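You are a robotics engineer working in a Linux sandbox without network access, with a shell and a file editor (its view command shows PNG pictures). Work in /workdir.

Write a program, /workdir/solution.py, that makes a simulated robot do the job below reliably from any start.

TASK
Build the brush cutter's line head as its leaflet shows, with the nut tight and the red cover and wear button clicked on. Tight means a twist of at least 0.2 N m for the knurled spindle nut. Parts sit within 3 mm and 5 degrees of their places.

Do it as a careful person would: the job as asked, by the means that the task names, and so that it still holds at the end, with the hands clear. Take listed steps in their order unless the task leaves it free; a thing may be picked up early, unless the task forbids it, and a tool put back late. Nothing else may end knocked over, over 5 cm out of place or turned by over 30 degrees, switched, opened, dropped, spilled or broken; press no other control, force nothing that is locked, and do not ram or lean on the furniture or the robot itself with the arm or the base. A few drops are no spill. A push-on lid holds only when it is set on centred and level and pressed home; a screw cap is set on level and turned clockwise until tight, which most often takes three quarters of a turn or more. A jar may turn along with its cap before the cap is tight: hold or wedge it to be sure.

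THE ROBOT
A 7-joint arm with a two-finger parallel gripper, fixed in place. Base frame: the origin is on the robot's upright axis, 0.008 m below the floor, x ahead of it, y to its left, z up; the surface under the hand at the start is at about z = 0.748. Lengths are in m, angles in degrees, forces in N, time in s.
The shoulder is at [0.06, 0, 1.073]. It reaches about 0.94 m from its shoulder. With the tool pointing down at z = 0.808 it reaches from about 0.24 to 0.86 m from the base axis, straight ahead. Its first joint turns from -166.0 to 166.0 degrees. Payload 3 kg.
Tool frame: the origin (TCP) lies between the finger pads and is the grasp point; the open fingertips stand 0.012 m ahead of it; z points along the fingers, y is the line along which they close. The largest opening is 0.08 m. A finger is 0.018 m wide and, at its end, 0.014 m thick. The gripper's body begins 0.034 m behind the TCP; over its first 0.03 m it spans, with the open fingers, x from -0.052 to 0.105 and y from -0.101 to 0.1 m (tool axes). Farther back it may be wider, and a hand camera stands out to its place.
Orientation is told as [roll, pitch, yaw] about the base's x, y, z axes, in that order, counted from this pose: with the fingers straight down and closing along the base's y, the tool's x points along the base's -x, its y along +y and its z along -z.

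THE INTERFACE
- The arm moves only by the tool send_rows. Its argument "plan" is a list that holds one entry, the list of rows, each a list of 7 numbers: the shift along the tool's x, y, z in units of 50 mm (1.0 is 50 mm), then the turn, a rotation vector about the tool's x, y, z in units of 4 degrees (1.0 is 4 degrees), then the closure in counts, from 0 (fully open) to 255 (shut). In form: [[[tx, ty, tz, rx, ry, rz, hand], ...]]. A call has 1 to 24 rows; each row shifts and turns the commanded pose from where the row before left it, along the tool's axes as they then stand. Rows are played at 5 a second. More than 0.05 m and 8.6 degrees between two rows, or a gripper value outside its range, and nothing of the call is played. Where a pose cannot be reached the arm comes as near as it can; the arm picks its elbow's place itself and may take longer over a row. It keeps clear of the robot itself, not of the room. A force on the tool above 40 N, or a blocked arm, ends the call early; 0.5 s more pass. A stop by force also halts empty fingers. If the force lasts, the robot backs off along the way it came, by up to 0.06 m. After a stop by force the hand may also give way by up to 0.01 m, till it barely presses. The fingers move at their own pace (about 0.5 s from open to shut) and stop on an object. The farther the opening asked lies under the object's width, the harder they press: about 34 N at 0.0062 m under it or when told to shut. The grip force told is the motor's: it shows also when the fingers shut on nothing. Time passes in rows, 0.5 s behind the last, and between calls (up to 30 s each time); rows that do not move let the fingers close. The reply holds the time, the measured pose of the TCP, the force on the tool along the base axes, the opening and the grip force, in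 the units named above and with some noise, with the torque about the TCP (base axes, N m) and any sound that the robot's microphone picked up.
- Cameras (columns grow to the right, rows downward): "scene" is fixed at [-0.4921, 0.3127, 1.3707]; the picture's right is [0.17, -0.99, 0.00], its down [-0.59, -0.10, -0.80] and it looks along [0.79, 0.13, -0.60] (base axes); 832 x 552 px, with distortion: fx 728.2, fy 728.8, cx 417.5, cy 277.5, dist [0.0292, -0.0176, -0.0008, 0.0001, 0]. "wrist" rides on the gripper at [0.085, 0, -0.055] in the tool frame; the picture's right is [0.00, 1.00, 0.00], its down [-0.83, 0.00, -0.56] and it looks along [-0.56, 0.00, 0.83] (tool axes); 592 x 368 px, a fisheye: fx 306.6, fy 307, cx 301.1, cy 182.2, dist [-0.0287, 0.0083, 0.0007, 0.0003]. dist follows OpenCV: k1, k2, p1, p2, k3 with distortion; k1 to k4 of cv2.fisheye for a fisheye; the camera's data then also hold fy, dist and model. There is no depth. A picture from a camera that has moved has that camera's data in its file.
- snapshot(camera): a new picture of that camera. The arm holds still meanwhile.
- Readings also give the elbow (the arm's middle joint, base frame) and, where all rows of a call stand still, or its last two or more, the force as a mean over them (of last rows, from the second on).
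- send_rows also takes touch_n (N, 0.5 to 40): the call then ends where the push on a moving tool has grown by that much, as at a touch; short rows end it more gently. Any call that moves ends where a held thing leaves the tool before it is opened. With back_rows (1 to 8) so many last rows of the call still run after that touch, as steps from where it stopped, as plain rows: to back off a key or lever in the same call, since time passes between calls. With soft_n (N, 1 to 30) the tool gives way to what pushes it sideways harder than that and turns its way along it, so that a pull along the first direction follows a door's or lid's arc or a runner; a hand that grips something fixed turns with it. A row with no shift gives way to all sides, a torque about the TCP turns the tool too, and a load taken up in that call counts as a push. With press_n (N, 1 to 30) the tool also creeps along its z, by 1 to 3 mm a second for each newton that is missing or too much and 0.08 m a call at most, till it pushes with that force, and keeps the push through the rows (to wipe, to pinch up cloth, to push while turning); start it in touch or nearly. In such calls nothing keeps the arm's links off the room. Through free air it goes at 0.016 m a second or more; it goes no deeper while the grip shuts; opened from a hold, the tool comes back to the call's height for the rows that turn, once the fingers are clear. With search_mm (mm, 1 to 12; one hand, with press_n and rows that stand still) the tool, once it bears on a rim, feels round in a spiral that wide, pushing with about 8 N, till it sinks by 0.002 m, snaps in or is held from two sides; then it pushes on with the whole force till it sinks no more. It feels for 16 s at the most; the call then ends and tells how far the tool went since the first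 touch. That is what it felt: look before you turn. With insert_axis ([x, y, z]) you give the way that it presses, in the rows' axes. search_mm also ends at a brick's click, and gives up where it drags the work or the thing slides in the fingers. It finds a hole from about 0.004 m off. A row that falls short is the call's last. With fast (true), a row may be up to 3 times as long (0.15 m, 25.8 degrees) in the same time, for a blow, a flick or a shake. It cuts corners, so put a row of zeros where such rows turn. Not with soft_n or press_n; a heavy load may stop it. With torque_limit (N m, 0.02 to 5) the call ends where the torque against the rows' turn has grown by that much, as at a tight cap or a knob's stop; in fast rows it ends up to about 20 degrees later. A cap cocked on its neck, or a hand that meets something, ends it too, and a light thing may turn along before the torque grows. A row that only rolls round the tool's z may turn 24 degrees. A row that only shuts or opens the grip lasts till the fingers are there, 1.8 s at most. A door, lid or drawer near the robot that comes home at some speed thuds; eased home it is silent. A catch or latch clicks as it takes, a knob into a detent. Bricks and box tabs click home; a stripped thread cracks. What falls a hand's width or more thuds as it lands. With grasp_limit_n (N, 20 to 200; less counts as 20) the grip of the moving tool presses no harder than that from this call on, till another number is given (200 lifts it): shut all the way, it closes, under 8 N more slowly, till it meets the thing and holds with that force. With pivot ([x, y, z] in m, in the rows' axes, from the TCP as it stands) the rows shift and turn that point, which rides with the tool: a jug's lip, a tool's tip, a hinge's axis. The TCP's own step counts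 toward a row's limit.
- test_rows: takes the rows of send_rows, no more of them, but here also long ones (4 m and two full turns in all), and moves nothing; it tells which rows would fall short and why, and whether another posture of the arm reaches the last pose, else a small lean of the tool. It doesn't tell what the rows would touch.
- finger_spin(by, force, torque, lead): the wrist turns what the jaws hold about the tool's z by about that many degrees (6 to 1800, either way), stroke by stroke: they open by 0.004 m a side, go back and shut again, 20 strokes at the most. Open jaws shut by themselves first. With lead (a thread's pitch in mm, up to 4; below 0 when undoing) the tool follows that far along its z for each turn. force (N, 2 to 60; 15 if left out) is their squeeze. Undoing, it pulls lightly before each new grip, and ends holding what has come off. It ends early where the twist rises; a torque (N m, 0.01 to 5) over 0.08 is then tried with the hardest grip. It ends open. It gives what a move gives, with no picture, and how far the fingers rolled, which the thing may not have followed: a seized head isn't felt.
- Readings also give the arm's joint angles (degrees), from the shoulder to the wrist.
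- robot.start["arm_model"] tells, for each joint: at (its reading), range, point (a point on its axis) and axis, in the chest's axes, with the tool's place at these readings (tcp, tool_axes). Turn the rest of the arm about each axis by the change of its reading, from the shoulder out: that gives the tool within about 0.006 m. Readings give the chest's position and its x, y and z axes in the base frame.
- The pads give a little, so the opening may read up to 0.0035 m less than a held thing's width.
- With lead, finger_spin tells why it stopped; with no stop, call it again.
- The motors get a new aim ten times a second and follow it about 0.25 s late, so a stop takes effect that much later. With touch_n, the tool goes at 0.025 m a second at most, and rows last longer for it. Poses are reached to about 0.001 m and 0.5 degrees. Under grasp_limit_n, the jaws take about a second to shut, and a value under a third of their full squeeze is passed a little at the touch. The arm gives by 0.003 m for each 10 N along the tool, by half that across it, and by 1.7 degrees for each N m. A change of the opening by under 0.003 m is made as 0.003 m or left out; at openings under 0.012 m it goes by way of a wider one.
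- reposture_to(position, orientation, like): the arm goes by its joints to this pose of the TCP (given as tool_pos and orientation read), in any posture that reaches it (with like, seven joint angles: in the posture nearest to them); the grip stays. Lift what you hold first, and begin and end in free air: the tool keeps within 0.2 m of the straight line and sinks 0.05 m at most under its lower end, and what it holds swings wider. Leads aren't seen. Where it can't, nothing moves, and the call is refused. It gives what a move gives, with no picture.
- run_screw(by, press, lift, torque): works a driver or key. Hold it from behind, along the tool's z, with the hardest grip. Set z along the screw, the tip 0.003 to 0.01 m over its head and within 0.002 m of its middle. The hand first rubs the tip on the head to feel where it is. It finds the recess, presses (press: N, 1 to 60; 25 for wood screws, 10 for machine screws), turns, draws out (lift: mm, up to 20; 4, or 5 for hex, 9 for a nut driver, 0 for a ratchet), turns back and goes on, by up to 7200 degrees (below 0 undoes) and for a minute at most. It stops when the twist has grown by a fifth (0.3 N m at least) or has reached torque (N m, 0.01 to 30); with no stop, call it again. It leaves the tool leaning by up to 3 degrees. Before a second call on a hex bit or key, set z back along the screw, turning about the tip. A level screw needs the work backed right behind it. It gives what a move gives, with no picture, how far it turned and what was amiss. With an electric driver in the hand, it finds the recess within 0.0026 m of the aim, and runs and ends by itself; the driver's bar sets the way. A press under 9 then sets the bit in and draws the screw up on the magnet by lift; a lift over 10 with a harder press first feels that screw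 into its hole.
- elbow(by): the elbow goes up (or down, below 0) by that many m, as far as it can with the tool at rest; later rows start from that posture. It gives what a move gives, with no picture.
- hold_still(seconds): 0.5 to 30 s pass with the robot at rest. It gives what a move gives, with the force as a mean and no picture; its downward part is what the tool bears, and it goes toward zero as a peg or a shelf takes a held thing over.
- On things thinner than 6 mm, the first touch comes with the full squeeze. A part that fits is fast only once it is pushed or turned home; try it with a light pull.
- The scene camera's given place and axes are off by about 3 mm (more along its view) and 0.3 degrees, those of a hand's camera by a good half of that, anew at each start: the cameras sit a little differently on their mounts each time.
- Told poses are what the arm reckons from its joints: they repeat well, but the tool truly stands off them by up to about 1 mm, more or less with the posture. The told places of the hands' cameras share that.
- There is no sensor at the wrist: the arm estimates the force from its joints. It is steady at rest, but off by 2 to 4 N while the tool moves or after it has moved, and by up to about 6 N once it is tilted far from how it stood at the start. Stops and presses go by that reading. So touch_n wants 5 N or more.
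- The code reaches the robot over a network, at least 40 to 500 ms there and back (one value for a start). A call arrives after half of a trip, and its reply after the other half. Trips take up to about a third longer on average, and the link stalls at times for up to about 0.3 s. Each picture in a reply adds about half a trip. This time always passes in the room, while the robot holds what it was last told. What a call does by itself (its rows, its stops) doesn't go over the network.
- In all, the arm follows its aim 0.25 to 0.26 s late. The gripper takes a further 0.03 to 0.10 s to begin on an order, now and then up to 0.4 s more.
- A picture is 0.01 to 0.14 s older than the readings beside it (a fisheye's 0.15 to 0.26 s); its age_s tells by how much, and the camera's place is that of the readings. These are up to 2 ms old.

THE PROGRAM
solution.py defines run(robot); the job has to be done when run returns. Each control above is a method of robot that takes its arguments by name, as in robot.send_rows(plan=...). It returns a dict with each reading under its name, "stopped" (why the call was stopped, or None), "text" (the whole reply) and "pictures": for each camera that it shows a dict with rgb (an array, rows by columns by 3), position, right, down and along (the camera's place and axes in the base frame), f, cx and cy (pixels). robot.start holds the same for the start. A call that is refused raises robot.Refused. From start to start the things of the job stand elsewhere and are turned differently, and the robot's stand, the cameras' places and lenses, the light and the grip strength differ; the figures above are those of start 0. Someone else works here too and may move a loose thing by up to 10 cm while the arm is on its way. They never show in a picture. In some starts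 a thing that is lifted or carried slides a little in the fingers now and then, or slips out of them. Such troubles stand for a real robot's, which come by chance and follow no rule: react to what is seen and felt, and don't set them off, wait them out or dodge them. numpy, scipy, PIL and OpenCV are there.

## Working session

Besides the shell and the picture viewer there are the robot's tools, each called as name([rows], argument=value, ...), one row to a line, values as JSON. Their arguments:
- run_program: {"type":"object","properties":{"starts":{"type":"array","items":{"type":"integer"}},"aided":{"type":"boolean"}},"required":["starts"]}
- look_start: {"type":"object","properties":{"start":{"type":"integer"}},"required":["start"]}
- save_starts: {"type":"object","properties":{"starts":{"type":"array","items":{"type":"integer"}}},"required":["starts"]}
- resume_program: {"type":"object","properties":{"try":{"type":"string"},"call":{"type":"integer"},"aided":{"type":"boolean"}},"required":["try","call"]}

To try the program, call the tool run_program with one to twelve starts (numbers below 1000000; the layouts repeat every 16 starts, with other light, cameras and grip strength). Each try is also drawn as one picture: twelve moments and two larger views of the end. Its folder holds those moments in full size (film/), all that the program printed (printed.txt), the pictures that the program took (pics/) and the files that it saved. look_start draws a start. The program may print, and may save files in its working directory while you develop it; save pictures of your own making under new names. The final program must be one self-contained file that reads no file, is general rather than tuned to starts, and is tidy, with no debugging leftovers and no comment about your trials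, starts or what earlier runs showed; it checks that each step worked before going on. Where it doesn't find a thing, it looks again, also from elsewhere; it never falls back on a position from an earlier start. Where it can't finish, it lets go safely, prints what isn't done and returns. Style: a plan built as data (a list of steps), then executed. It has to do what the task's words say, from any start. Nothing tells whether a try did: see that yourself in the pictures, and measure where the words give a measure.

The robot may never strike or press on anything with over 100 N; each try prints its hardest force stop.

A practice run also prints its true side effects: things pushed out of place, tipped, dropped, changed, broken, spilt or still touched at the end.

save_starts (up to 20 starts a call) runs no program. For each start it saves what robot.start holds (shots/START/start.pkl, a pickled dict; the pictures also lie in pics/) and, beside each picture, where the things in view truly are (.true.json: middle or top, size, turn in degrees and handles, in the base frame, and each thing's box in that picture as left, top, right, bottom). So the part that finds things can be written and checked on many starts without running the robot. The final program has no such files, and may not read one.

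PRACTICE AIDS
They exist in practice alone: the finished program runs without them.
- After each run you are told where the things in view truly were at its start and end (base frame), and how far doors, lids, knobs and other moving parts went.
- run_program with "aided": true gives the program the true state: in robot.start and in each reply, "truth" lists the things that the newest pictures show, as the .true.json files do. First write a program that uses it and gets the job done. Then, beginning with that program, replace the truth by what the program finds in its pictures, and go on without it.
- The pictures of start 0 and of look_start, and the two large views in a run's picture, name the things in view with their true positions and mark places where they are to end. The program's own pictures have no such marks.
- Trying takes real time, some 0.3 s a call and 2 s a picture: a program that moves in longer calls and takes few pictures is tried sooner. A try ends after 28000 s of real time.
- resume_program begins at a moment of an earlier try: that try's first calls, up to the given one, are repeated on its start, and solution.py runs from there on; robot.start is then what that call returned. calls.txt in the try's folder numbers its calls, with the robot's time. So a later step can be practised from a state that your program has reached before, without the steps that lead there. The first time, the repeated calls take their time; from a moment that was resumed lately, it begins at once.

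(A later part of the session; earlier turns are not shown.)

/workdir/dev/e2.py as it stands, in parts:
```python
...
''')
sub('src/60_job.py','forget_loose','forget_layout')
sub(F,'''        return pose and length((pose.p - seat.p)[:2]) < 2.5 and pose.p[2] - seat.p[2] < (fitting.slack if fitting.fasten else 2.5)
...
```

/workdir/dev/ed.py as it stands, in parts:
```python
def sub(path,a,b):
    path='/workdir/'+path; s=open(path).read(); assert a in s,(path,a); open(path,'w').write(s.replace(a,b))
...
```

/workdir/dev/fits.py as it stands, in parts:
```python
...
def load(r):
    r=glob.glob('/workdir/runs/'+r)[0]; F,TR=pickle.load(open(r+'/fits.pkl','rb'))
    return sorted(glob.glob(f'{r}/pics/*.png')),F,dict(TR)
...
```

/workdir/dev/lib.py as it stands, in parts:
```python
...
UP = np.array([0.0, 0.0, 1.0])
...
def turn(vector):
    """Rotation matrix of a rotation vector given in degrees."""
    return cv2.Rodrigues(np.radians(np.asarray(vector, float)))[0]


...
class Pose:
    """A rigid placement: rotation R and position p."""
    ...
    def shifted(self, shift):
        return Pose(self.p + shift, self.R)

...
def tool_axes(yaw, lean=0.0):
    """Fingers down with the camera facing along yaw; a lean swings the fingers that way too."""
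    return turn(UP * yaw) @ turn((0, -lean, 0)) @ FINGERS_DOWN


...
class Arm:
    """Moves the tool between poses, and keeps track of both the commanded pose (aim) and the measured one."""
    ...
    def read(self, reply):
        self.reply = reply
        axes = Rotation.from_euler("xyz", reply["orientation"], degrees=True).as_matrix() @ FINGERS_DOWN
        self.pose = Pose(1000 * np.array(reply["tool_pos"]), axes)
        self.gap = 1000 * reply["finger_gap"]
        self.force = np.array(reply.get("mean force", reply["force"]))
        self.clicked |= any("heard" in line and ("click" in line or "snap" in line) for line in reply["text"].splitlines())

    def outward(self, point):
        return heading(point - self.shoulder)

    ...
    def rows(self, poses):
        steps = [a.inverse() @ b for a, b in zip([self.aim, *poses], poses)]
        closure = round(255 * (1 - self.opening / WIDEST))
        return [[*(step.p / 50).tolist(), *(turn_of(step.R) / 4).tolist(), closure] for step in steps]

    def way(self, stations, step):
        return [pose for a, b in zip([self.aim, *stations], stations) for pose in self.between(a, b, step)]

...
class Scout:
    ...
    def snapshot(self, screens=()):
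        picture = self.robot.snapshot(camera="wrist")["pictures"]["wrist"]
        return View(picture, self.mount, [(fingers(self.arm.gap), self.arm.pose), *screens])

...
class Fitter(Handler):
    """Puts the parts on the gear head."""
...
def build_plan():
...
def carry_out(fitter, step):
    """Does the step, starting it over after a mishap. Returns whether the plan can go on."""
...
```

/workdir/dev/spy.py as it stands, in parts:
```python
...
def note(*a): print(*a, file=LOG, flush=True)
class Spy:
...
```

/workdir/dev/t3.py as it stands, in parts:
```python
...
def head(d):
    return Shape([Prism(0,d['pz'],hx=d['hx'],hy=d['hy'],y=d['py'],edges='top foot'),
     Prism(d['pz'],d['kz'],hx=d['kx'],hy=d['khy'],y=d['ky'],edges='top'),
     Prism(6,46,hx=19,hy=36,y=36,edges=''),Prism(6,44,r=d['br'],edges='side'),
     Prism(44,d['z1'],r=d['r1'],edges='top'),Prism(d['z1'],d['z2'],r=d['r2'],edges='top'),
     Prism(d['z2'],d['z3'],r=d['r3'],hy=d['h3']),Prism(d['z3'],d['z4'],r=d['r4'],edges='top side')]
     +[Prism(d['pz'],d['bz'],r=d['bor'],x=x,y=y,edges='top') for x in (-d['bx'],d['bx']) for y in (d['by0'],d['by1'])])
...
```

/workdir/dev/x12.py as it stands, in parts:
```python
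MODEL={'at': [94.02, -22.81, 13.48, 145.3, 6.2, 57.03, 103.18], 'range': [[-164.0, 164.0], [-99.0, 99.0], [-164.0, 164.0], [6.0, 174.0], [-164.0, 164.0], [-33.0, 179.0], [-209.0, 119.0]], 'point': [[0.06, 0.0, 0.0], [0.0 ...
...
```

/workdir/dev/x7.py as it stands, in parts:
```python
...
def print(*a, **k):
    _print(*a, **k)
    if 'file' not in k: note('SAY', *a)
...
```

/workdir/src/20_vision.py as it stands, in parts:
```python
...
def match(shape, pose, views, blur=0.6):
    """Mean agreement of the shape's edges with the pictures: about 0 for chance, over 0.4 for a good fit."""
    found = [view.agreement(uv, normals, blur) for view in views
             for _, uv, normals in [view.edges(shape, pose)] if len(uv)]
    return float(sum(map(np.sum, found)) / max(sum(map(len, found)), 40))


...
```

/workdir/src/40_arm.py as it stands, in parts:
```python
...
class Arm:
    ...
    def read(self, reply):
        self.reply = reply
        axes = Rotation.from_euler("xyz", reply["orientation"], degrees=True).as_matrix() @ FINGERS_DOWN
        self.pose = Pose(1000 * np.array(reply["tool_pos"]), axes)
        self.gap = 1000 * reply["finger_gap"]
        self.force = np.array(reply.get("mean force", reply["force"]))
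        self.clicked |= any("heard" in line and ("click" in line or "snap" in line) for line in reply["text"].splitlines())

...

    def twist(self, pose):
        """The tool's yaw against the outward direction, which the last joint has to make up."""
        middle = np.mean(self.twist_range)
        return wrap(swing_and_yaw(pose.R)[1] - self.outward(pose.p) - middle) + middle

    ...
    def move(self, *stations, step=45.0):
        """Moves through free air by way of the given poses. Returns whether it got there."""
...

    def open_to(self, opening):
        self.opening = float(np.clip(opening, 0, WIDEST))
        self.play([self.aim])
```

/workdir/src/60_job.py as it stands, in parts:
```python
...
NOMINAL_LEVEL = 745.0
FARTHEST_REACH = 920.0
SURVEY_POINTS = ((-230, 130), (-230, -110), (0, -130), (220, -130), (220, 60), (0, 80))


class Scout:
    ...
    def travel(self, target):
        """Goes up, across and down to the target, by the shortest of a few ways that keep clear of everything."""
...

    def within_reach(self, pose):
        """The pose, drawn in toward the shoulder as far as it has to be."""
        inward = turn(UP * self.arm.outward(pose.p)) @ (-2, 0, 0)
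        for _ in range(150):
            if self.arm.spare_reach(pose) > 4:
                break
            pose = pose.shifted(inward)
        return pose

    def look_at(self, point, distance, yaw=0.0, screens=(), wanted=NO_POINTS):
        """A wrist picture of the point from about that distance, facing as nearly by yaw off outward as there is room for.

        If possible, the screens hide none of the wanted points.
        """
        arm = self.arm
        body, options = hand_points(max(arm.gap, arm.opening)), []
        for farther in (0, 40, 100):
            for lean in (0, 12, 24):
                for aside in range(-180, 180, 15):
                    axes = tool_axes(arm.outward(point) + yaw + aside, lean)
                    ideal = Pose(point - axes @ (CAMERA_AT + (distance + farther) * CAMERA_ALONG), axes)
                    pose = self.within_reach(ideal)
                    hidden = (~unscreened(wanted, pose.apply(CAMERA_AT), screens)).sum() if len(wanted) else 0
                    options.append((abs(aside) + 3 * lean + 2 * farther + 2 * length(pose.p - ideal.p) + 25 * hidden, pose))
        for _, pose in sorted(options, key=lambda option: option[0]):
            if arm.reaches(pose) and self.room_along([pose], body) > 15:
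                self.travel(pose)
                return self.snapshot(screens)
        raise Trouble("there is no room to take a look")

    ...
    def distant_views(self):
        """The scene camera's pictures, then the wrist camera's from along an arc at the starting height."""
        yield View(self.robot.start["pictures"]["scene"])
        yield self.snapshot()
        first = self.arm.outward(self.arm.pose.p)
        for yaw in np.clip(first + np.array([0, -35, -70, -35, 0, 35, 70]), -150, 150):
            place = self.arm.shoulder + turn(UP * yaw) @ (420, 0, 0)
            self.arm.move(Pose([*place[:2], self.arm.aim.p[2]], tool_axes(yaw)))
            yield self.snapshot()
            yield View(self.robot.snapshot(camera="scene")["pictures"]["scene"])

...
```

```bash
cd /workdir; cat mk.sh; cat dev/x7.py; cat dev/mkres.py; head -c 1500 dev/x12.py; echo; ls runs/042_start20004; cat runs/042_start20004/printed.txt; sed -n 1,130p runs/042_start20004/calls.txt | cut -c1-100 | awk 'NR<30 || NR>115'
```

```text
cd /workdir; cat src/*.py > dev/lib.py; cat dev/lib.py dev/spy.py "$@" > solution.py; python3 -m py_compile solution.py; python3 dev/names.py dev/lib.py all
TN = dict(CUP='grass cup', PLATE='drive plate', HOUSING='spool housing', EYELET='line eyelet', SPRING='bump spring', SPOOL='wound line spool', KNOB='bump knob', NUT='knurled spindle nut', COVER='spool cover', BUTTON='wear button')
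def true_of(w, part, near):
    T = [t for t in (getattr(w.robot, 'truth', None) or []) if t['name'] == TN[shape_name(part.shape)]]
    return min(T, key=lambda t: length(np.array(t['centre']) * 1000 - near), default=None)
def hook(cls, name, after=None, before=None):
    f = getattr(cls, name)
    def g(s, *a, **k):
        if before: before(s, *a, **k)
        r = f(s, *a, **k)
        if after: after(s, r, *a, **k)
        return r
    setattr(cls, name, g)
def _slip(s, r, view):
    h = s.hold; m = h.part.shape.middle(s.arm.pose @ h.pose); t = true_of(s, h.part, m)
    note('  slip' if h.bias.any() else '  bias', view.picture['k'], '%.2f' % r[0], r[1], 'true', t and ((np.array(t['centre']) * 1000 - m) @ s.arm.pose.R).round(1), t and t['tilt'])
hook(Handler, 'slip_in', _slip)
hook(Handler, 'take', before=lambda s, p, g: note('TAKE', p.name, s.bench.head.local(s.bench.loose[p].p).round(), 'tilt %.0f lean %.0f twist %.0f w %.0f cost %.0f' % (s.bench.loose[p].tilt, g.lean, s.arm.twist(g.tool), g.width, g.cost)))
hook(Scout, 'examine', lambda s, r, p, pt: note('EXAMINE', p.name, s.robot.k, s.bench.head.local(pt).round(), '%.2f tilt %.0f' % (r[0], r[1].tilt)))
def _loc(s, p):
    if p not in s.bench.loose: note('SEARCH', p.name)
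hook(Scout, 'locate', before=_loc)
def _seat(s, r, f):
    seat = s.seat_of(f); F = FITS[-1]; pose = Pose(F['p'], F['R']); t = true_of(s, f.part, f.part.shape.middle(seat))
    note('INSPECT', f.part.name, '%.2f' % F['score'], seat.local(pose.p), round(wrap(pose.yaw - seat.yaw), 1), 'true', t and (seat.local(np.array(t['centre']) * 1000 - UP * f.part.shape.height / 2).round(1), t['tilt']))
hook(Fitter, 'look_on_seat', _seat)
def _around(s, r, pt):
    for t in s.robot.truth or []:
        if t['name'] in TN.values():
            c = np.array(t['centre']) * 1000
            if all(length(sh.middle(p) - c) > 5 for sh, p in s.bench.parts()): note('  UNKNOWN', t['name'], s.bench.head.local(c).round(), 'tilt', t['tilt'], 'pic', s.robot.k)
hook(Scout, 'chart_around', _around)
def _free(s):
    if s.hold and s.arm.gap < 2: note('DROP', s.hold.part.name, s.bench.head.local((s.arm.pose @ s.hold.pose).p).round())
hook(Fitter, 'free_hand', before=_free)
_print = print
def print(*a, **k):
    _print(*a, **k)
    if 'file' not in k: note('SAY', *a)
hook(Scout, 'measure_gear_head', lambda s, r: note('head', s.bench.head.p, round(s.bench.head.yaw, 1), s.mount))
_last = [None]
def _over(s, r, seat):
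    if _last[0] != s.robot.n: note('  over %.1f' % r, seat.local((s.arm.pose @ s.hold.pose).p)[:2])
    _last[0] = s.robot.n
hook(Fitter, 'height_over', _over)
hook(Fitter, 'greatest_twist', lambda s, r: note('  twist %.2f' % r))
_run = run
def run(robot):
    try: _run(Spy(robot))
    except Exception: note(traceback.format_exc()); print('CRASH')
    dump()
# python3 mkres.py RUN NFITTED 'code'  -> dev/xr.py: resume with the state of that run
import sys,re
from util import *
run,n,code=sys.argv[1],int(sys.argv[2]),sys.argv[3]
F,_=pickle.load(open(f'/workdir/runs/{run}/fits.pkl','rb'))
h=[x for x in F if x['shape']=='GEAR_HEAD'][-1]; l=[x for x in F if x['shape']=='LEAFLET'][-1]
line=next(x for x in open(f'/workdir/runs/{run}/log.txt') if x.startswith('head'))
mount=[float(x) for x in re.findall(r'\[(.*?)\]',line)[1].split()]
model=open('x12.py').readline()
open('xr.py','w').write(model+f'''
def _run(robot):
    robot.start=dict(robot.start,arm_model=MODEL); f=Fitter(robot); b=f.bench; a=f.arm; a.opening=a.gap
    b.head=Pose({h['p'].tolist()},{h['R'].tolist()}); b.leaflet=Pose({l['p'].tolist()},{l['R'].tolist()}); f.mount=np.array({mount})
    note('head')
    for x in LEAFLET_ORDER[:{n}]: b.fitted[x.part]=f.seat_of(x)
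    def fit(i): return carry_out(f,Step('fit',Fitter.fit,(LEAFLET_ORDER[i],),tries=3))
'''+''.join('    '+x+'\n' for x in code.split('\n')))
MODEL={'at': [94.02, -22.81, 13.48, 145.3, 6.2, 57.03, 103.18], 'range': [[-164.0, 164.0], [-99.0, 99.0], [-164.0, 164.0], [6.0, 174.0], [-164.0, 164.0], [-33.0, 179.0], [-209.0, 119.0]], 'point': [[0.06, 0.0, 0.0], [0.06, 0.0, 0.0], [0.0686, -0.1222, 0.2913], [0.0442, -0.0498, 0.3224], [-0.0477, 0.3056, 0.1826], [-0.0477, 0.3056, 0.1826], [-0.0677, 0.3914, 0.0757]], 'axis': [[0.0, 0.0, 1.0], [-0.9975, -0.0701, 0.0], [0.0272, -0.3867, 0.9218], [-0.955, -0.2825, -0.0903], [-0.1905, 0.8176, -0.5433], [-0.974, -0.2267, 0.0003], [-0.0006, 0.001, -1.0]], 'slides': [False, False, False, False, False, False, False], 'tcp': [-0.0678, 0.3915, -0.0243], 'tool_axes': [[-1.0, 0.0014, 0.0006], [0.0014, 1.0, 0.001], [-0.0006, 0.001, -1.0]]}

def run(robot):
    s=Spy(robot); s.start=dict(robot.start,arm_model=MODEL); a=Arm(s); a.opening=49
    pose=Pose.upright((384.3,840.0,749.8)); out=a.outward(pose.p)
    def where():
        s.snapshot(camera='wrist'); return [(t['centre'],t['tilt']) for t in s.truth if t['name']=='wear button']
    def tool(lean,tw,short,tips=1.5):
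        r=np.radians(-lean); t=Pose(pose.p+UP*(tips+12*np.cos(r)+9*np.sin(r)),tool_axes(out+tw,lean)); return t.shifted(-short*unit(t.R[:,2]*(1,1,0)))
    for lean,tw,short in ((-34,175,17),(-36,175,15),(-38,176,13),(-40,176,11),(-42,176,10)):
        t=tool(lean,tw,short); a.move(t.shifted(20*UP)); a.feel(-20*UP,force=8,step=2); print(lean,a.pose.p-t.p,'leant' in a.reply['text'],a.reply['joint angles']); hit='leant' in a.r
calls.txt
film
film.png
pics
printed.txt
solution.py
Trying to fit the spindle nut: the fingers cannot get at it.
Trying to fit the spindle nut: the fingers cannot get at it.
Trying to fit the spindle nut: the fingers cannot get at it.
Trying to fit the spindle nut: the fingers cannot get at it.
Trying to fit the spindle nut: the fingers cannot get at it.
Trying to fit the spindle nut: the fingers cannot get at it.
Trying to fit the spindle nut: the fingers cannot get at it.
Not done: fit the spindle nut, check the housing under the tight nut, fit the first eyelet, fit the second eyelet, fit the bump spring, fit the line spool, fit the bump knob, fit the spool cover, fit the wear button.
1 4.0 s send_rows
2 4.1 s snapshot
3 10.2 s send_rows
4 11.6 s send_rows
5 11.7 s snapshot
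6 15.3 s send_rows
7 15.4 s snapshot
8 21.1 s send_rows
9 22.5 s send_rows
10 22.6 s snapshot
11 26.2 s send_rows
12 26.3 s snapshot
13 28.1 s send_rows
14 31.9 s send_rows
15 32.9 s send_rows
16 34.0 s send_rows
17 37.4 s send_rows
18 37.5 s snapshot
19 40.7 s send_rows
20 40.8 s snapshot
21 46.2 s send_rows
22 47.2 s send_rows
23 47.3 s snapshot
24 50.5 s send_rows
25 50.6 s snapshot
26 55.1 s send_rows
27 55.1 s snapshot
28 57.6 s send_rows
29 57.7 s snapshot
116 219.6 s snapshot
117 220.7 s send_rows
118 224.9 s send_rows
119 225.8 s send_rows
120 227.2 s send_rows
121 230.6 s send_rows
122 230.6 s snapshot
123 234.4 s send_rows
124 234.5 s snapshot
125 235.6 s test_rows
126 235.7 s test_rows
127 235.7 s test_rows
128 235.8 s test_rows
129 235.9 s test_rows
130 236.0 s test_rows
```

```bash
cd /workdir; cat dev/spy.py; head -1 dev/x12.py > dev/x20.py; cat >> dev/x20.py <<'EOF'

def run(robot):
    print('has model', 'arm_model' in robot.start)
    s=Spy(robot); s.start=dict(robot.start,arm_model=MODEL); a=Arm(s); a.opening=a.gap
    print(robot.start['text'])
    r=s.snapshot(camera='scene')
    for t in r.get('truth',[]): print(t['name'], t.get('centre'))
    nut=[np.array(t['centre'])*1000 for t in r['truth'] if 'nut' in t['name']][0]
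    for tw in (0,60,-60):
        t=Pose(nut+UP*8, tool_axes(a.outward(nut)+tw))
        poses=a.way([t.shifted(20*UP),t],60)
        print(tw, s.test_rows(plan=[a.rows(poses[::-1 - len(poses) // 24][::-1])])['text'])
    print('zero', s.test_rows(plan=[a.rows([a.aim])])['text'])
    print('up', s.test_rows(plan=[a.rows([a.aim.shifted(20*UP)])])['text'])
EOF
sh mk.sh dev/x20.py
```

```text
import pickle, time, traceback
np.set_printoptions(precision=2, suppress=True, linewidth=170)
LOG = open('log.txt', 'w'); FITS = []; TRUTH = []
def note(*a): print(*a, file=LOG, flush=True)
class Spy:
    def __init__(s, r): s.r = r; s.start = r.start; s.Refused = r.Refused; s.n = 0; s.k = 0
    def __getattr__(s, name):
        def call(**kw):
            l = getattr(s.r, name)(**kw); s.n += 1
            o = {k: (len(v[0]) if k == 'plan' else v) for k, v in kw.items()}
            if 'tool_pos' in l:
                extra = [x for x in l['text'].split('\n') if x.split(':')[0] not in ('clock','tool_pos','orientation','force','mean force','ft_torque','finger_gap','gripper_force','joint angles','elbow','chest position','chest axes',"joints allow a turn about the tool's z of")]
                extra = [x.replace("the force on the tool changed by as much as was asked; the commanded pose now lies on the row's line, as far along as the tool got", 'touch') for x in extra]
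                extra = [x.split(' (the readings')[0] for x in extra if not x.startswith('stops so far')]
                note('#%d %.0fs' % (s.n, l['clock']), name if name != 'send_rows' else '', ' '.join('%s=%s' % x for x in o.items()), (np.array(l['tool_pos']) * 1000).round(1).tolist(), l['orientation'], 'F', l['force'], 'Tz', l['ft_torque'][2], 'g %.1f %.0f' % (l['finger_gap'] * 1000, l['gripper_force']), *extra)
            elif name == 'snapshot':
                s.k += 1
                for p in l['pictures'].values(): p['k'] = s.k
                note('#%d pic %d' % (s.n, s.k)); s.truth = l.get('truth'); TRUTH.append((s.k, s.truth))
            else: note('#%d' % s.n, name, l['text'])
            return l
        return call
def shape_name(shape): return next((k for k, v in globals().items() if v is shape), None)
_match = match
def match(shape, pose, views, blur=0.6):
    m = _match(shape, pose, views, blur)
    import sys
    who = sys._getframe(1).f_code.co_name
    FITS.append(dict(shape=shape_name(shape), p=pose.p, R=pose.R, score=m, who=who, views=[(v.picture.get('k', 0), v.pose.p, v.pose.R) for v in views]))
    return m
def dump():
    pickle.dump((FITS, TRUTH), open('fits.pkl', 'wb'))
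unused local seat in press_home
```

resume_program(try="042_start20004", call=124, aided=true)

```text
start 20004: the program ran to its end; ended at 235 s after 6 calls; force stops 0; side effects: none; picture: runs/043_start20004/film.png
truly, at the start (base frame, m): grass cup middle [0.487, 0.174, 0.748], turned -179.0 degrees; drive plate middle [0.279, 0.356, 0.748], turned -85.0 degrees; spool housing middle [0.412, 0.446, 0.76], turned -104.0 degrees; line eyelet middle [0.527, 0.474, 0.752], turned -59.0 degrees; line eyelet middle [0.471, 0.551, 0.752], turned 159.0 degrees; bump spring middle [0.426, 0.293, 0.753], turned 97.0 degrees; wound line spool middle [0.613, 0.164, 0.761], turned 66.0 degrees; bump knob middle [0.737, 0.279, 0.756], turned -157.0 degrees; knurled spindle nut middle [0.437, 0.602, 0.753], turned 138.0 degrees; spool cover middle [0.83, 0.17, 0.752], turned -158.0 degrees; wear button middle [0.505, 0.273, 0.75], turned 122.0 degrees
truly, at the end (base frame, m): spool housing middle [0.564, 0.315, 0.825], turned 140.0 degrees; line eyelet middle [0.527, 0.474, 0.752], turned -59.0 degrees; line eyelet middle [0.471, 0.551, 0.752], turned 159.0 degrees; bump spring middle [0.426, 0.293, 0.753], turned 97.0 degrees; wound line spool middle [0.613, 0.164, 0.761], turned 66.0 degrees; bump knob middle [0.737, 0.279, 0.756], turned -157.0 degrees; knurled spindle nut middle [0.437, 0.602, 0.753], turned 138.0 degrees; spool cover middle [0.83, 0.17, 0.752], turned -158.0 degrees; wear button middle [0.507, 0.154, 0.75], turned 103.0 degrees; line head leaflet middle [0.784, 0.479, 0.875], turned -42.0 degrees; base gasket middle [0.801, -0.041, 0.758], turned -40.0 degrees; cylinder head middle [0.896, 0.049, 0.756], turned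 -40.0 degrees
has model True
taken
spool housing [0.564, 0.315, 0.825]
line eyelet [0.527, 0.474, 0.752]
line eyelet [0.471, 0.551, 0.752]
bump spring [0.426, 0.293, 0.753]
wound line spool [0.613, 0.164, 0.761]
bump knob [0.737, 0.279, 0.756]
knurled spindle nut [0.437, 0.602, 0.753]
spool cover [0.83, 0.17, 0.752]
wear button [0.507, 0.154, 0.75]
line head leaflet [0.784, 0.479, 0.875]
base gasket [0.801, -0.041, 0.758]
cylinder head [0.896, 0.049, 0.756]
0 would fall short: row 6, 7, 8, 9, 10 (row 6: joint 1 at its end (1 is at the shoulder); short by 0.035 m and 7.0 degrees; another posture of the arm reaches the last pose)
60 would fall short: row 9, 10, 11, 12, 13, 14, 15, 16, 17, 18 (row 9: joint 1 at its end (1 is at the shoulder); short by 0.004 m and 1.0 degrees; another posture of the arm reaches the last pose)
-60 would fall short: row 3, 4, 5, 6, 7 (row 3: joint 1 at its end (1 is at the shoulder); short by 0.004 m and 0.0 degrees; another posture of the arm reaches the last pose)
zero every row is in reach
up every row is in reach
```

```bash
cd /workdir; head -1 dev/x12.py > dev/x20.py; cat >> dev/x20.py <<'EOF'

def run(robot):
    s=Spy(robot); a=Arm(s); a.opening=a.gap
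    print(robot.start['arm_model']['at'], robot.start['joint angles'], robot.start['elbow'], a.outward(a.pose.p))
    r=s.snapshot(camera='scene')
    nut=[np.array(t['centre'])*1000 for t in r['truth'] if 'nut' in t['name']][0]
    for k in range(3):
        a.read(s.elbow(by=0.15)); print(a.reply['text']); s.snapshot(camera='scene')
        for tw in (0,60,-60):
            t=Pose(nut+UP*8, tool_axes(a.outward(nut)+tw))
            poses=a.way([t.shifted(20*UP),t],60)
            print(tw, s.test_rows(plan=[a.rows(poses[::-1 - len(poses) // 24][::-1])])['text'])
EOF
sh mk.sh dev/x20.py
```

```text
unused local seat in press_home
```

resume_program(try="042_start20004", call=124, aided=true)

```text
start 20004: the program ran to its end; ended at 239 s after 16 calls; force stops 0; side effects: none; picture: runs/044_start20004/film.png
truly, at the start (base frame, m): grass cup middle [0.487, 0.174, 0.748], turned -179.0 degrees; drive plate middle [0.279, 0.356, 0.748], turned -85.0 degrees; spool housing middle [0.412, 0.446, 0.76], turned -104.0 degrees; line eyelet middle [0.527, 0.474, 0.752], turned -59.0 degrees; line eyelet middle [0.471, 0.551, 0.752], turned 159.0 degrees; bump spring middle [0.426, 0.293, 0.753], turned 97.0 degrees; wound line spool middle [0.613, 0.164, 0.761], turned 66.0 degrees; bump knob middle [0.737, 0.279, 0.756], turned -157.0 degrees; knurled spindle nut middle [0.437, 0.602, 0.753], turned 138.0 degrees; spool cover middle [0.83, 0.17, 0.752], turned -158.0 degrees; wear button middle [0.505, 0.273, 0.75], turned 122.0 degrees
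truly, at the end (base frame, m): spool housing middle [0.564, 0.315, 0.825], turned 140.0 degrees; line eyelet middle [0.527, 0.474, 0.752], turned -59.0 degrees; line eyelet middle [0.471, 0.551, 0.752], turned 159.0 degrees; bump spring middle [0.426, 0.293, 0.753], turned 97.0 degrees; wound line spool middle [0.613, 0.164, 0.761], turned 66.0 degrees; bump knob middle [0.737, 0.279, 0.756], turned -157.0 degrees; knurled spindle nut middle [0.437, 0.602, 0.753], turned 138.0 degrees; spool cover middle [0.83, 0.17, 0.752], turned -158.0 degrees; wear button middle [0.507, 0.154, 0.75], turned 103.0 degrees; line head leaflet middle [0.784, 0.479, 0.875], turned -42.0 degrees; base gasket middle [0.801, -0.041, 0.758], turned -40.0 degrees; cylinder head middle [0.896, 0.049, 0.756], turned -40.0 degrees
]]
0 would fall short: row 5, 6, 7, 8, 9, 10 (row 5: joint 1 at its end (1 is at the shoulder); short by 0.004 m and 1.0 degrees; another posture of the arm reaches the last pose)
60 would fall short: row 10, 11, 12, 13, 14, 15, 16, 17, 18 (row 10: joint 1, 2 at its end (1 is at the shoulder); short by 0.02 m and 7.0 degrees; another posture of the arm reaches the last pose)
-60 would fall short: row 3, 4, 5, 6, 7 (row 3: joint 1 at its end (1 is at the shoulder); short by 0.004 m and 0.0 degrees; another posture of the arm reaches the last pose)
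clock: 237.4
tool_pos: [0.5658, 0.3145, 0.8934]
orientation: [0.0, -0.1, -13.0]
force: [1.9, 0.4, -0.8]
ft_torque: [0.06, 0.01, -0.08]
finger_gap: 0.0795
gripper_force: 0.0
joint angles: [162.6, -34.0, -127.9, 115.4, -36.3, 48.2, 68.5]
elbow: [0.288, -0.0031, 1.3068]
out of reach, approached as far as the arm can: row 1
chest position: [0.0, 0.0001, 1.0732]
chest axes: [[1.0, 0.0, 0.0], [0.0, 1.0, 0.0], [0.0, 0.0, 1.0]]
0 would fall short: row 5, 6, 7, 8, 9, 10 (row 5: joint 1 at its end (1 is at the shoulder); short by 0.004 m and 1.0 degrees; another posture of the arm reaches the last pose)
60 would fall short: row 10, 11, 12, 13, 14, 15, 16, 17, 18 (row 10: joint 1, 2 at its end (1 is at the shoulder); short by 0.02 m and 7.0 degrees; another posture of the arm reaches the last pose)
-60 would fall short: row 3, 4, 5, 6, 7 (row 3: joint 1 at its end (1 is at the shoulder); short by 0.004 m and 0.0 degrees; another posture of the arm reaches the last pose)
clock: 238.7
tool_pos: [0.5657, 0.3145, 0.8933]
orientation: [0.0, 0.0, -13.0]
force: [2.0, 0.4, -0.8]
ft_torque: [0.05, 0.03, -0.06]
finger_gap: 0.0795
gripper_force: 0.0
joint angles: [162.6, -34.0, -127.9, 115.4, -36.3, 48.2, 68.5]
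elbow: [0.288, -0.0031, 1.3068]
out of reach, approached as far as the arm can: row 1
chest position: [0.0, 0.0001, 1.0732]
chest axes: [[1.0, 0.0, 0.0], [0.0, 1.0, 0.0], [0.0, 0.0, 1.0]]
0 would fall short: row 5, 6, 7, 8, 9, 10 (row 5: joint 1 at its end (1 is at the shoulder); short by 0.004 m and 1.0 degrees; another posture of the arm reaches the last pose)
60 would fall short: row 10, 11, 12, 13, 14, 15, 16, 17, 18 (row 10: joint 1, 2 at its end (1 is at the shoulder); short by 0.02 m and 7.0 degrees; another posture of the arm reaches the last pose)
-60 would fall short: row 3, 4, 5, 6, 7 (row 3: joint 1 at its end (1 is at the shoulder); short by 0.004 m and 0.0 degrees; another posture of the arm reaches the last pose)
```

```bash
cd /workdir; python3 - <<'EOF'
s=open('dev/spy.py').read()
s=s.replace("l['gripper_force']), *extra)","l['gripper_force']), 'J', [round(x) for x in l['joint angles']], *extra)")
open('dev/spy.py','w').write(s)
EOF
cat > dev/x21.py <<'EOF'
def _run(robot):
    f=Fitter(robot); note('J', robot.start['joint angles'])
    for st in build_plan()[:3]: carry_out(f, st)
EOF
sh mk.sh dev/x7.py dev/x21.py
```

```text
unused local seat in press_home
```

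run_program(starts=[20004,1000,1001,1002,1003,1004,1005,1006], aided=true)

```text
start 20004: the program ran to its end; ended at 171 s after 85 calls; force stops 0; side effects: none; picture: runs/045_start20004/film.png
truly, at the start (base frame, m): grass cup middle [0.487, 0.174, 0.748], turned -179.0 degrees; drive plate middle [0.279, 0.356, 0.748], turned -85.0 degrees; spool housing middle [0.412, 0.446, 0.76], turned -104.0 degrees; line eyelet middle [0.527, 0.474, 0.752], turned -59.0 degrees; line eyelet middle [0.471, 0.551, 0.752], turned 159.0 degrees; bump spring middle [0.426, 0.293, 0.753], turned 97.0 degrees; wound line spool middle [0.613, 0.164, 0.761], turned 66.0 degrees; bump knob middle [0.737, 0.279, 0.756], turned -157.0 degrees; knurled spindle nut middle [0.437, 0.602, 0.753], turned 138.0 degrees; spool cover middle [0.83, 0.17, 0.752], turned -158.0 degrees; wear button middle [0.505, 0.273, 0.75], turned 122.0 degrees
truly, at the end (base frame, m): grass cup middle [0.487, 0.174, 0.748], turned -179.0 degrees; drive plate middle [0.279, 0.356, 0.748], turned -85.0 degrees; spool housing middle [0.412, 0.446, 0.76], turned -104.0 degrees; line eyelet middle [0.527, 0.474, 0.752], turned -59.0 degrees; line eyelet middle [0.471, 0.551, 0.752], turned 159.0 degrees; bump spring middle [0.426, 0.293, 0.753], turned 97.0 degrees; wound line spool middle [0.613, 0.164, 0.761], turned 66.0 degrees; bump knob middle [0.737, 0.279, 0.756], turned -157.0 degrees; knurled spindle nut middle [0.437, 0.602, 0.753], turned 138.0 degrees; spool cover middle [0.83, 0.17, 0.752], turned -158.0 degrees; wear button middle [0.452, 0.233, 0.75], turned 131.0 degrees; line head leaflet middle [0.784, 0.479, 0.875], turned -42.0 degrees

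start 1000: the program ran to its end; ended at 125 s after 57 calls; force stops 0; side effects: none; picture: runs/045_start1000/film.png
truly, at the start (base frame, m): grass cup middle [0.096, 0.552, 0.747], turned -94.0 degrees; drive plate middle [0.007, 0.37, 0.747], turned 83.0 degrees; spool housing middle [0.12, 0.428, 0.759], turned -5.0 degrees; line eyelet middle [0.344, 0.658, 0.75], turned 19.0 degrees; line eyelet middle [0.016, 0.629, 0.75], turned 66.0 degrees; bump spring middle [0.412, 0.6, 0.751], turned 53.0 degrees; wound line spool middle [0.513, 0.353, 0.76], turned -54.0 degrees; bump knob middle [0.202, 0.58, 0.755], turned 86.0 degrees; knurled spindle nut middle [0.478, 0.569, 0.752], turned -117.0 degrees; spool cover middle [0.353, 0.386, 0.751], turned -170.0 degrees; wear button middle [0.472, 0.452, 0.748], turned 95.0 degrees
truly, at the end (base frame, m): grass cup middle [0.096, 0.552, 0.747], turned -94.0 degrees; drive plate middle [0.007, 0.37, 0.747], turned 83.0 degrees; spool housing middle [0.12, 0.428, 0.759], turned -5.0 degrees; line eyelet middle [0.344, 0.658, 0.75], turned 19.0 degrees; line eyelet middle [0.016, 0.629, 0.75], turned 66.0 degrees; bump spring middle [0.412, 0.6, 0.751], turned 53.0 degrees; wound line spool middle [0.513, 0.353, 0.76], turned -54.0 degrees; bump knob middle [0.202, 0.58, 0.755], turned 86.0 degrees; knurled spindle nut middle [0.478, 0.569, 0.752], turned -117.0 degrees; spool cover middle [0.353, 0.386, 0.751], turned -170.0 degrees; wear button middle [0.472, 0.452, 0.748], turned 95.0 degrees; line head leaflet middle [0.357, 0.797, 0.873], turned -10.0 degrees

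start 1001: the program ran to its end; ended at 124 s after 53 calls; force stops 0; side effects: none; picture: runs/045_start1001/film.png
truly, at the start (base frame, m): grass cup middle [0.393, 0.398, 0.756], turned -129.0 degrees; drive plate middle [0.092, 0.62, 0.756], turned -52.0 degrees; spool housing middle [0.091, 0.477, 0.768], turned -35.0 degrees; line eyelet middle [-0.008, 0.409, 0.759], turned -35.0 degrees; line eyelet middle [0.115, 0.765, 0.759], turned 153.0 degrees; bump spring middle [0.202, 0.464, 0.76], turned -48.0 degrees; wound line spool middle [0.431, 0.525, 0.769], turned 154.0 degrees; bump knob middle [0.267, 0.466, 0.764], turned -81.0 degrees; knurled spindle nut middle [0.192, 0.533, 0.761], turned 87.0 degrees; spool cover middle [0.57, 0.571, 0.76], turned 168.0 degrees; wear button middle [0.492, 0.415, 0.757], turned 62.0 degrees; base gasket middle [0.697, 0.433, 0.766], turned -3.0 degrees
truly, at the end (base frame, m): grass cup middle [0.393, 0.398, 0.756], turned -129.0 degrees; drive plate middle [0.092, 0.62, 0.756], turned -52.0 degrees; spool housing middle [0.091, 0.477, 0.768], turned -35.0 degrees; line eyelet middle [-0.008, 0.409, 0.759], turned -35.0 degrees; line eyelet middle [0.115, 0.765, 0.759], turned 153.0 degrees; bump spring middle [0.202, 0.464, 0.76], turned -48.0 degrees; wound line spool middle [0.431, 0.525, 0.769], turned 154.0 degrees; bump knob middle [0.267, 0.466, 0.764], turned -81.0 degrees; knurled spindle nut middle [0.192, 0.533, 0.761], turned 87.0 degrees; spool cover middle [0.57, 0.571, 0.76], turned 168.0 degrees; wear button middle [0.492, 0.415, 0.757], turned 62.0 degrees; line head leaflet middle [0.389, 0.817, 0.882], turned -6.0 degrees

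start 1002: the program ran to its end; ended at 127 s after 57 calls; force stops 0; side effects: none; picture: runs/045_start1002/film.png
truly, at the start (base frame, m): grass cup middle [0.259, -0.438, 0.74], turned 7.0 degrees; drive plate middle [0.269, -0.328, 0.739], turned 40.0 degrees; spool housing middle [0.427, -0.414, 0.751], turned -168.0 degrees; line eyelet middle [0.466, -0.317, 0.743], turned 35.0 degrees; line eyelet middle [0.282, -0.205, 0.743], turned 98.0 degrees; bump spring middle [0.356, -0.548, 0.744], turned -25.0 degrees; wound line spool middle [0.074, -0.5, 0.753], turned 52.0 degrees; bump knob middle [0.07, -0.645, 0.747], turned -139.0 degrees; knurled spindle nut middle [0.212, -0.365, 0.745], turned 102.0 degrees; spool cover middle [0.03, -0.778, 0.744], turned 60.0 degrees; wear button middle [0.157, -0.619, 0.741], turned 124.0 degrees; base gasket middle [-0.149, -0.731, 0.749], turned -135.0 degrees
truly, at the end (base frame, m): grass cup middle [0.259, -0.438, 0.74], turned 7.0 degrees; drive plate middle [0.269, -0.328, 0.739], turned 40.0 degrees; spool housing middle [0.362, -0.351, 0.751], turned -170.0 degrees; line eyelet middle [0.466, -0.317, 0.743], turned 35.0 degrees; line eyelet middle [0.282, -0.205, 0.743], turned 98.0 degrees; knurled spindle nut middle [0.212, -0.365, 0.745], turned 102.0 degrees; line head leaflet middle [0.38, -0.757, 0.866], turned -129.0 degrees

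start 1003: the program ran to its end; ended at 103 s after 45 calls; force stops 0; side effects: none; picture: runs/045_start1003/film.png
truly, at the start (base frame, m): grass cup middle [0.126, 0.637, 0.75], turned -66.0 degrees; drive plate middle [-0.015, 0.721, 0.75], turned -175.0 degrees; spool housing middle [0.093, 0.477, 0.762], turned -26.0 degrees; line eyelet middle [0.239, 0.461, 0.753], turned -93.0 degrees; line eyelet middle [0.044, 0.771, 0.753], turned 128.0 degrees; bump spring middle [0.37, 0.498, 0.754], turned -51.0 degrees; wound line spool middle [0.452, 0.627, 0.763], turned 119.0 degrees; bump knob middle [0.405, 0.39, 0.758], turned -128.0 degrees; knurled spindle nut middle [0.083, 0.38, 0.755], turned 27.0 degrees; spool cover middle [0.525, 0.5, 0.754], turned -173.0 degrees; wear button middle [0.324, 0.41, 0.751], turned 124.0 degrees; line head leaflet middle [0.295, 0.808, 0.877], turned -2.0 degrees
truly, at the end (base frame, m): grass cup middle [0.126, 0.637, 0.75], turned -66.0 degrees; drive plate middle [-0.015, 0.721, 0.75], turned -175.0 degrees; spool housing middle [0.093, 0.477, 0.762], turned -26.0 degrees; line eyelet middle [0.239, 0.461, 0.753], turned -93.0 degrees; line eyelet middle [0.044, 0.771, 0.753], turned 128.0 degrees; bump spring middle [0.37, 0.498, 0.754], turned -51.0 degrees; wound line spool middle [0.452, 0.627, 0.763], turned 119.0 degrees; bump knob middle [0.405, 0.39, 0.758], turned -128.0 degrees; knurled spindle nut middle [0.083, 0.38, 0.755], turned 27.0 degrees; spool cover middle [0.525, 0.5, 0.754], turned -173.0 degrees; wear button middle [0.324, 0.41, 0.751], turned 124.0 degrees; line head leaflet middle [0.295, 0.808, 0.877], turned -2.0 degrees

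start 1004: the program ran to its end; ended at 116 s after 45 calls; force stops 0; side effects: none; picture: runs/045_start1004/film.png
truly, at the start (base frame, m): grass cup middle [0.642, 0.193, 0.751], turned -175.0 degrees; drive plate middle [0.622, 0.463, 0.751], turned 57.0 degrees; spool housing middle [0.43, 0.491, 0.763], turned -36.0 degrees; line eyelet middle [0.401, 0.356, 0.754], turned 152.0 degrees; line eyelet middle [0.292, 0.382, 0.754], turned -53.0 degrees; bump spring middle [0.559, 0.085, 0.755], turned -128.0 degrees; wound line spool middle [0.49, 0.36, 0.764], turned -67.0 degrees; bump knob middle [0.469, 0.226, 0.759], turned 125.0 degrees; knurled spindle nut middle [0.591, 0.603, 0.756], turned 23.0 degrees; spool cover middle [0.762, 0.112, 0.755], turned 112.0 degrees; wear button middle [0.685, -0.015, 0.752], turned 122.0 degrees
truly, at the end (base frame, m): grass cup middle [0.642, 0.193, 0.751], turned -175.0 degrees; drive plate middle [0.622, 0.463, 0.751], turned 57.0 degrees; spool housing middle [0.43, 0.491, 0.763], turned -36.0 degrees; line eyelet middle [0.401, 0.356, 0.754], turned 152.0 degrees; line eyelet middle [0.292, 0.382, 0.754], turned -53.0 degrees; bump spring middle [0.559, 0.085, 0.755], turned -128.0 degrees; wound line spool middle [0.49, 0.36, 0.764], turned -67.0 degrees; bump knob middle [0.469, 0.226, 0.759], turned 125.0 degrees; knurled spindle nut middle [0.591, 0.603, 0.756], turned 23.0 degrees; spool cover middle [0.762, 0.112, 0.755], turned 112.0 degrees; wear button middle [0.685, -0.015, 0.752], turned 122.0 degrees

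start 1005: the program ran to its end; ended at 219 s after 81 calls; force stops 0; side effects: none; picture: runs/045_start1005/film.png
truly, at the start (base frame, m): grass cup middle [0.073, 0.468, 0.738], turned -60.0 degrees; drive plate middle [-0.047, 0.426, 0.738], turned -156.0 degrees; spool housing middle [0.258, 0.442, 0.75], turned 175.0 degrees; line eyelet middle [-0.071, 0.658, 0.741], turned -172.0 degrees; line eyelet middle [-0.005, 0.507, 0.741], turned 16.0 degrees; bump spring middle [0.529, 0.543, 0.742], turned -18.0 degrees; wound line spool middle [0.476, 0.445, 0.751], turned -87.0 degrees; bump knob middle [0.071, 0.633, 0.746], turned 139.0 degrees; knurled spindle nut middle [0.367, 0.505, 0.743], turned 157.0 degrees; spool cover middle [0.395, 0.655, 0.742], turned 70.0 degrees; wear button middle [0.114, 0.544, 0.739], turned -10.0 degrees
truly, at the end (base frame, m): spool housing middle [0.258, 0.442, 0.75], turned 175.0 degrees; line eyelet middle [-0.071, 0.658, 0.741], turned -172.0 degrees; bump spring middle [0.542, 0.606, 0.742], turned -17.0 degrees; wound line spool middle [0.476, 0.445, 0.751], turned -87.0 degrees; knurled spindle nut middle [0.367, 0.505, 0.743], turned 157.0 degrees; spool cover middle [0.395, 0.655, 0.742], turned 70.0 degrees; wear button middle [0.114, 0.544, 0.739], turned -10.0 degrees; cylinder head middle [0.652, 0.59, 0.746], turned -1.0 degrees; base gasket middle [0.635, 0.46, 0.748], turned -1.0 degrees; cylinder barrel middle [0.757, 0.586, 0.756], turned -1.0 degrees; copper head gasket middle [0.725, 0.459, 0.747], turned -1.0 degrees; line head leaflet middle [0.173, 0.839, 0.864], turned 1.0 degrees; top end leaflet middle [0.909, 0.841, 0.864], turned -1.0 degrees

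start 1006: the program ran to its end; ended at 230 s after 81 calls; force stops 0; side effects: none; picture: runs/045_start1006/film.png
truly, at the start (base frame, m): grass cup middle [0.654, 0.211, 0.737], turned 31.0 degrees; drive plate middle [0.599, 0.504, 0.737], turned 60.0 degrees; spool housing middle [0.492, 0.406, 0.749], turned 140.0 degrees; line eyelet middle [0.418, 0.356, 0.741], turned -99.0 degrees; line eyelet middle [0.797, 0.225, 0.741], turned -95.0 degrees; bump spring middle [0.509, 0.249, 0.742], turned 53.0 degrees; wound line spool middle [0.747, 0.167, 0.75], turned -122.0 degrees; bump knob middle [0.64, 0.076, 0.745], turned -21.0 degrees; knurled spindle nut middle [0.634, 0.421, 0.742], turned 69.0 degrees; spool cover middle [0.87, 0.075, 0.741], turned -5.0 degrees; wear button middle [0.866, 0.323, 0.739], turned 139.0 degrees
truly, at the end (base frame, m): grass cup middle [0.654, 0.211, 0.737], turned 31.0 degrees; drive plate middle [0.599, 0.504, 0.737], turned 60.0 degrees; spool housing middle [0.492, 0.406, 0.749], turned 140.0 degrees; line eyelet middle [0.418, 0.356, 0.741], turned -99.0 degrees; line eyelet middle [0.797, 0.225, 0.741], turned -95.0 degrees; bump spring middle [0.601, 0.286, 0.742], turned 52.0 degrees; wound line spool middle [0.747, 0.167, 0.75], turned -122.0 degrees; bump knob middle [0.64, 0.076, 0.745], turned -21.0 degrees; knurled spindle nut middle [0.634, 0.421, 0.742], turned 69.0 degrees; spool cover middle [0.87, 0.075, 0.741], turned -5.0 degrees; wear button middle [0.866, 0.323, 0.739], turned 139.0 degrees; line head leaflet middle [0.911, 0.481, 0.864], turned -39.0 degrees
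```

```bash
cd /workdir; cat > dev/jj.py <<'EOF'
import re,sys,glob,numpy as np
for d in sorted(glob.glob(f'/workdir/runs/{sys.argv[1]}*')):
    rows=[]
    for l in open(d+'/log.txt'):
        m=re.match(r"#(\d+) .*?\[([-\d., ]+)\] .* J \[([-\d, ]+)\]",l)
        if m: rows.append((int(m[1]),eval(m[2]),eval(m[3])))
    J=np.array([r[2] for r in rows]); P=np.array([r[1] for r in rows]); out=np.degrees(np.arctan2(P[:,1],P[:,0]-60))
    print(d[-14:], 'j3', J[:,2].min(), J[:,2].max(), 'j1-out', (J[:,0]-out).min().round(), (J[:,0]-out).max().round(), 'last', J[-1])
    if len(sys.argv)>2:
        for r,o in list(zip(rows,out))[:int(sys.argv[2])]: print(r, round(o))
EOF
python3 dev/jj.py 045; python3 dev/jj.py 045_start20004 22; head -1 runs/045_start20004/log.txt
```

```text
/045_start1000 j3 -46 9 j1-out -9.0 45.0 last [ 92  36   3 108  -3  36 -38]
/045_start1001 j3 -8 44 j1-out -41.0 8.0 last [ 67  64  33  63 -33  62 -71]
/045_start1002 j3 -18 34 j1-out -39.0 19.0 last [-67  27  27 131 -27  27 -20]
/045_start1003 j3 -31 20 j1-out -21.0 32.0 last [ 81  45  12  91 -17  33  16]
/045_start1004 j3 -36 16 j1-out -15.0 33.0 last [ 42  20   4 138  -4  23 -37]
/045_start1005 j3 16 70 j1-out -61.0 -12.0 last [ 34  68  32  57 -33  63 -27]
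/045_start1006 j3 -6 45 j1-out -35.0 5.0 last [  8  38  21 110 -22  36 -25]
045_start20004 j3 -126 -17 j1-out 17.0 160.0 last [146 -81 -88 111 -80  89  42]
045_start20004 j3 -126 -17 j1-out 17.0 160.0 last [146 -81 -88 111 -80  89  42]
(1, (527.4, 299.1, 935.2), (85, 20, -54, 125, 22, 46, -15)) 33
(3, (563.4, 312.7, 935.4), (54, 19, -23, 117, 10, 46, -186)) 32
(4, (563.2, 312.6, 866.1), (54, 26, -22, 118, 15, 39, -190)) 32
(6, (564.0, 317.7, 866.7), (68, 31, -37, 116, 28, 42, -108)) 32
(8, (568.3, 311.6, 866.7), (90, 49, -64, 113, 55, 56, 48)) 32
(9, (568.3, 311.5, 866.8), (90, 49, -64, 113, 56, 56, 55)) 32
(11, (569.6, 316.1, 866.2), (81, 40, -52, 114, 42, 48, -27)) 32
(13, (564.1, 314.9, 847.7), (80, 41, -50, 115, 44, 46, -28)) 32
(14, (564.7, 314.7, 835.2), (79, 42, -49, 114, 45, 45, -28)) 32
(15, (564.6, 314.8, 845.4), (80, 41, -50, 115, 44, 46, -28)) 32
(16, (564.6, 314.8, 845.3), (80, 41, -50, 115, 44, 46, -28)) 32
(17, (564.8, 314.8, 823.2), (87, 52, -59, 113, 59, 52, 54)) 32
(19, (565.0, 314.3, 823.8), (78, 43, -48, 114, 46, 44, -30)) 32
(21, (564.2, 314.6, 824.1), (49, 31, -17, 117, 15, 34, -190)) 32
(22, (564.2, 314.5, 824.0), (49, 31, -17, 117, 15, 34, -190)) 32
(24, (565.0, 314.9, 823.8), (64, 35, -32, 116, 31, 37, -110)) 32
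(26, (426.5, 500.0, 927.6), (98, 31, -48, 110, 29, 52, -19)) 54
(28, (274.2, 314.3, 927.4), (106, -22, -54, 158, -29, 40, 21)) 56
(30, (411.6, 179.6, 927.5), (87, -24, -64, 154, -33, 42, 24)) 27
(32, (572.0, 63.8, 927.1), (118, -20, -111, 132, -27, 44, 19)) 7
(34, (697.0, 196.4, 926.6), (153, -44, -126, 97, -41, 61, 24)) 17
(36, (551.8, 332.4, 927.4), (156, -37, -116, 114, -42, 55, 27)) 34
J [62.7, -49.6, -35.1, 155.1, -27.6, 71.1, 47.8]
```

```bash
cd /workdir/dev; python3 - <<'EOF'
import pickle,glob,numpy as np
for k in range(16):
    s=pickle.load(open(f'/workdir/shots/{k}/start.pkl','rb')); p=np.array(s['tool_pos'])
    print(k, p, round(np.hypot(p[0]-0.06,p[1]),3), [round(x) for x in s['joint angles']])
EOF
cat ed.py
```

```text
0 [0.0834 0.5086 1.1182] 0.509 [67, -9, 20, 121, 3, 67, 85]
1 [0.3908 0.2886 1.1036] 0.439 [41, -20, 0, 135, 0, 65, 41]
2 [-0.127   0.5086  1.0409] 0.542 [109, 1, 1, 122, 0, 57, 110]
3 [0.4493 0.0134 1.0804] 0.39 [2, -28, 0, 146, 0, 63, 2]
4 [0.3726 0.316  1.064 ] 0.444 [45, -17, 0, 138, 0, 59, 45]
5 [0.3698 0.3137 1.0328] 0.441 [45, -16, 0, 142, 0, 54, 45]
6 [0.3916 0.0106 1.0581] 0.332 [6, -39, -4, 157, -3, 62, 4]
7 [0.3309 0.297  1.1055] 0.402 [70, -29, -20, 141, -10, 67, 56]
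8 [0.264  0.4198 1.0186] 0.467 [64, -10, 0, 138, 0, 52, 64]
9 [-0.1188  0.4702  1.0727] 0.503 [81, -9, 28, 127, 5, 61, 107]
10 [ 0.4082 -0.2622  1.0446] 0.436 [10, -25, -45, 141, -20, 59, -21]
11 [0.456  0.2854 1.0213] 0.488 [35, -7, 0, 134, 0, 53, 36]
12 [ 0.4825 -0.0973  1.0696] 0.434 [-12, -20, -1, 140, 0, 60, -13]
13 [-0.1228  0.5045  1.0324] 0.537 [108, 0, 2, 124, 0, 56, 110]
14 [ 0.4537 -0.1121  1.0457] 0.409 [-13, -22, -3, 146, -1, 56, -15]
15 [0.4203 0.1114 1.0645] 0.377 [17, -30, 0, 149, 0, 61, 17]
def sub(path,a,b):
    path='/workdir/'+path; s=open(path).read(); assert a in s,(path,a); open(path,'w').write(s.replace(a,b))
def cut(path,a,b,new):
    path='/workdir/'+path; s=open(path).read(); i=s.index(a); j=s.index(b,i) if b else len(s); open(path,'w').write(s[:i]+new+s[j:])
```

```bash
cd /workdir/dev; python3 - <<'EOF'
from ed import *
sub('src/40_arm.py','''    def twist(self, pose):
''','''    def lookout(self, yaw):
        """A pose high over the bench and near the robot, facing that way."""
        return Pose(self.shoulder + turn(UP * yaw) @ (420, 0, 20), tool_axes(yaw))

    def twist(self, pose):
''')
sub('src/40_arm.py','''        self.gap = 1000 * reply["finger_gap"]
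''','''        self.gap, self.joints = 1000 * reply["finger_gap"], reply["joint angles"]
''')
sub('src/40_arm.py','''    def open_to(self, opening):
''','''    def raise_elbow(self):
        """Takes up the same pose with the whole arm in one upright plane."""
        like = [self.outward(self.pose.p), 0, 0, self.joints[3], 0, *self.joints[5:]]
        self.read(self.robot.reposture_to(position=self.reply["tool_pos"], orientation=self.reply["orientation"], like=like))
        self.aim = self.pose

    def open_to(self, opening):
''')
sub('src/60_job.py','''            place = self.arm.shoulder + turn(UP * yaw) @ (420, 0, 0)
            self.arm.move(Pose([*place[:2], self.arm.aim.p[2]], tool_axes(yaw)))
''','''            self.arm.move(self.arm.lookout(yaw))
''')
sub('src/60_job.py',"from along an arc at the starting height.","from along an arc round the robot.")
sub('src/60_job.py','''    def within_reach(self, pose):
''','''    def unwind(self):
        """Straightens the arm if its elbow has wandered so far aside that a joint might run into its end."""
        if abs(self.arm.joints[2]) > MOST_SWIVEL:
            self.travel(self.arm.lookout(self.arm.outward(self.bench.head.p)))
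            self.arm.raise_elbow()

    def within_reach(self, pose):
''')
sub('src/60_job.py','''        arm = self.arm
        body, options = hand_points''','''        self.unwind()
        arm = self.arm
        body, options = hand_points''')
sub('src/60_job.py','''FARTHEST_REACH = 920.0
''','''FARTHEST_REACH = 920.0
MOST_SWIVEL = 60.0
''')
EOF
cd ..; cat > dev/x20.py <<'EOF'
def run(robot):
    s=Spy(robot); a=Arm(s); a.opening=a.gap
    print(a.move(a.aim.shifted(100*UP), a.lookout(a.outward(a.pose.p)))); print(a.reply['text']); s.snapshot(camera='scene')
    a.raise_elbow(); print(a.reply['text']); s.snapshot(camera='scene')
    t=a.aim.shifted((50,20,-100)); print(a.move(t), a.pose.p-t.p, a.joints)
EOF
sh mk.sh dev/x20.py
```

```text
unused local seat in press_home
```

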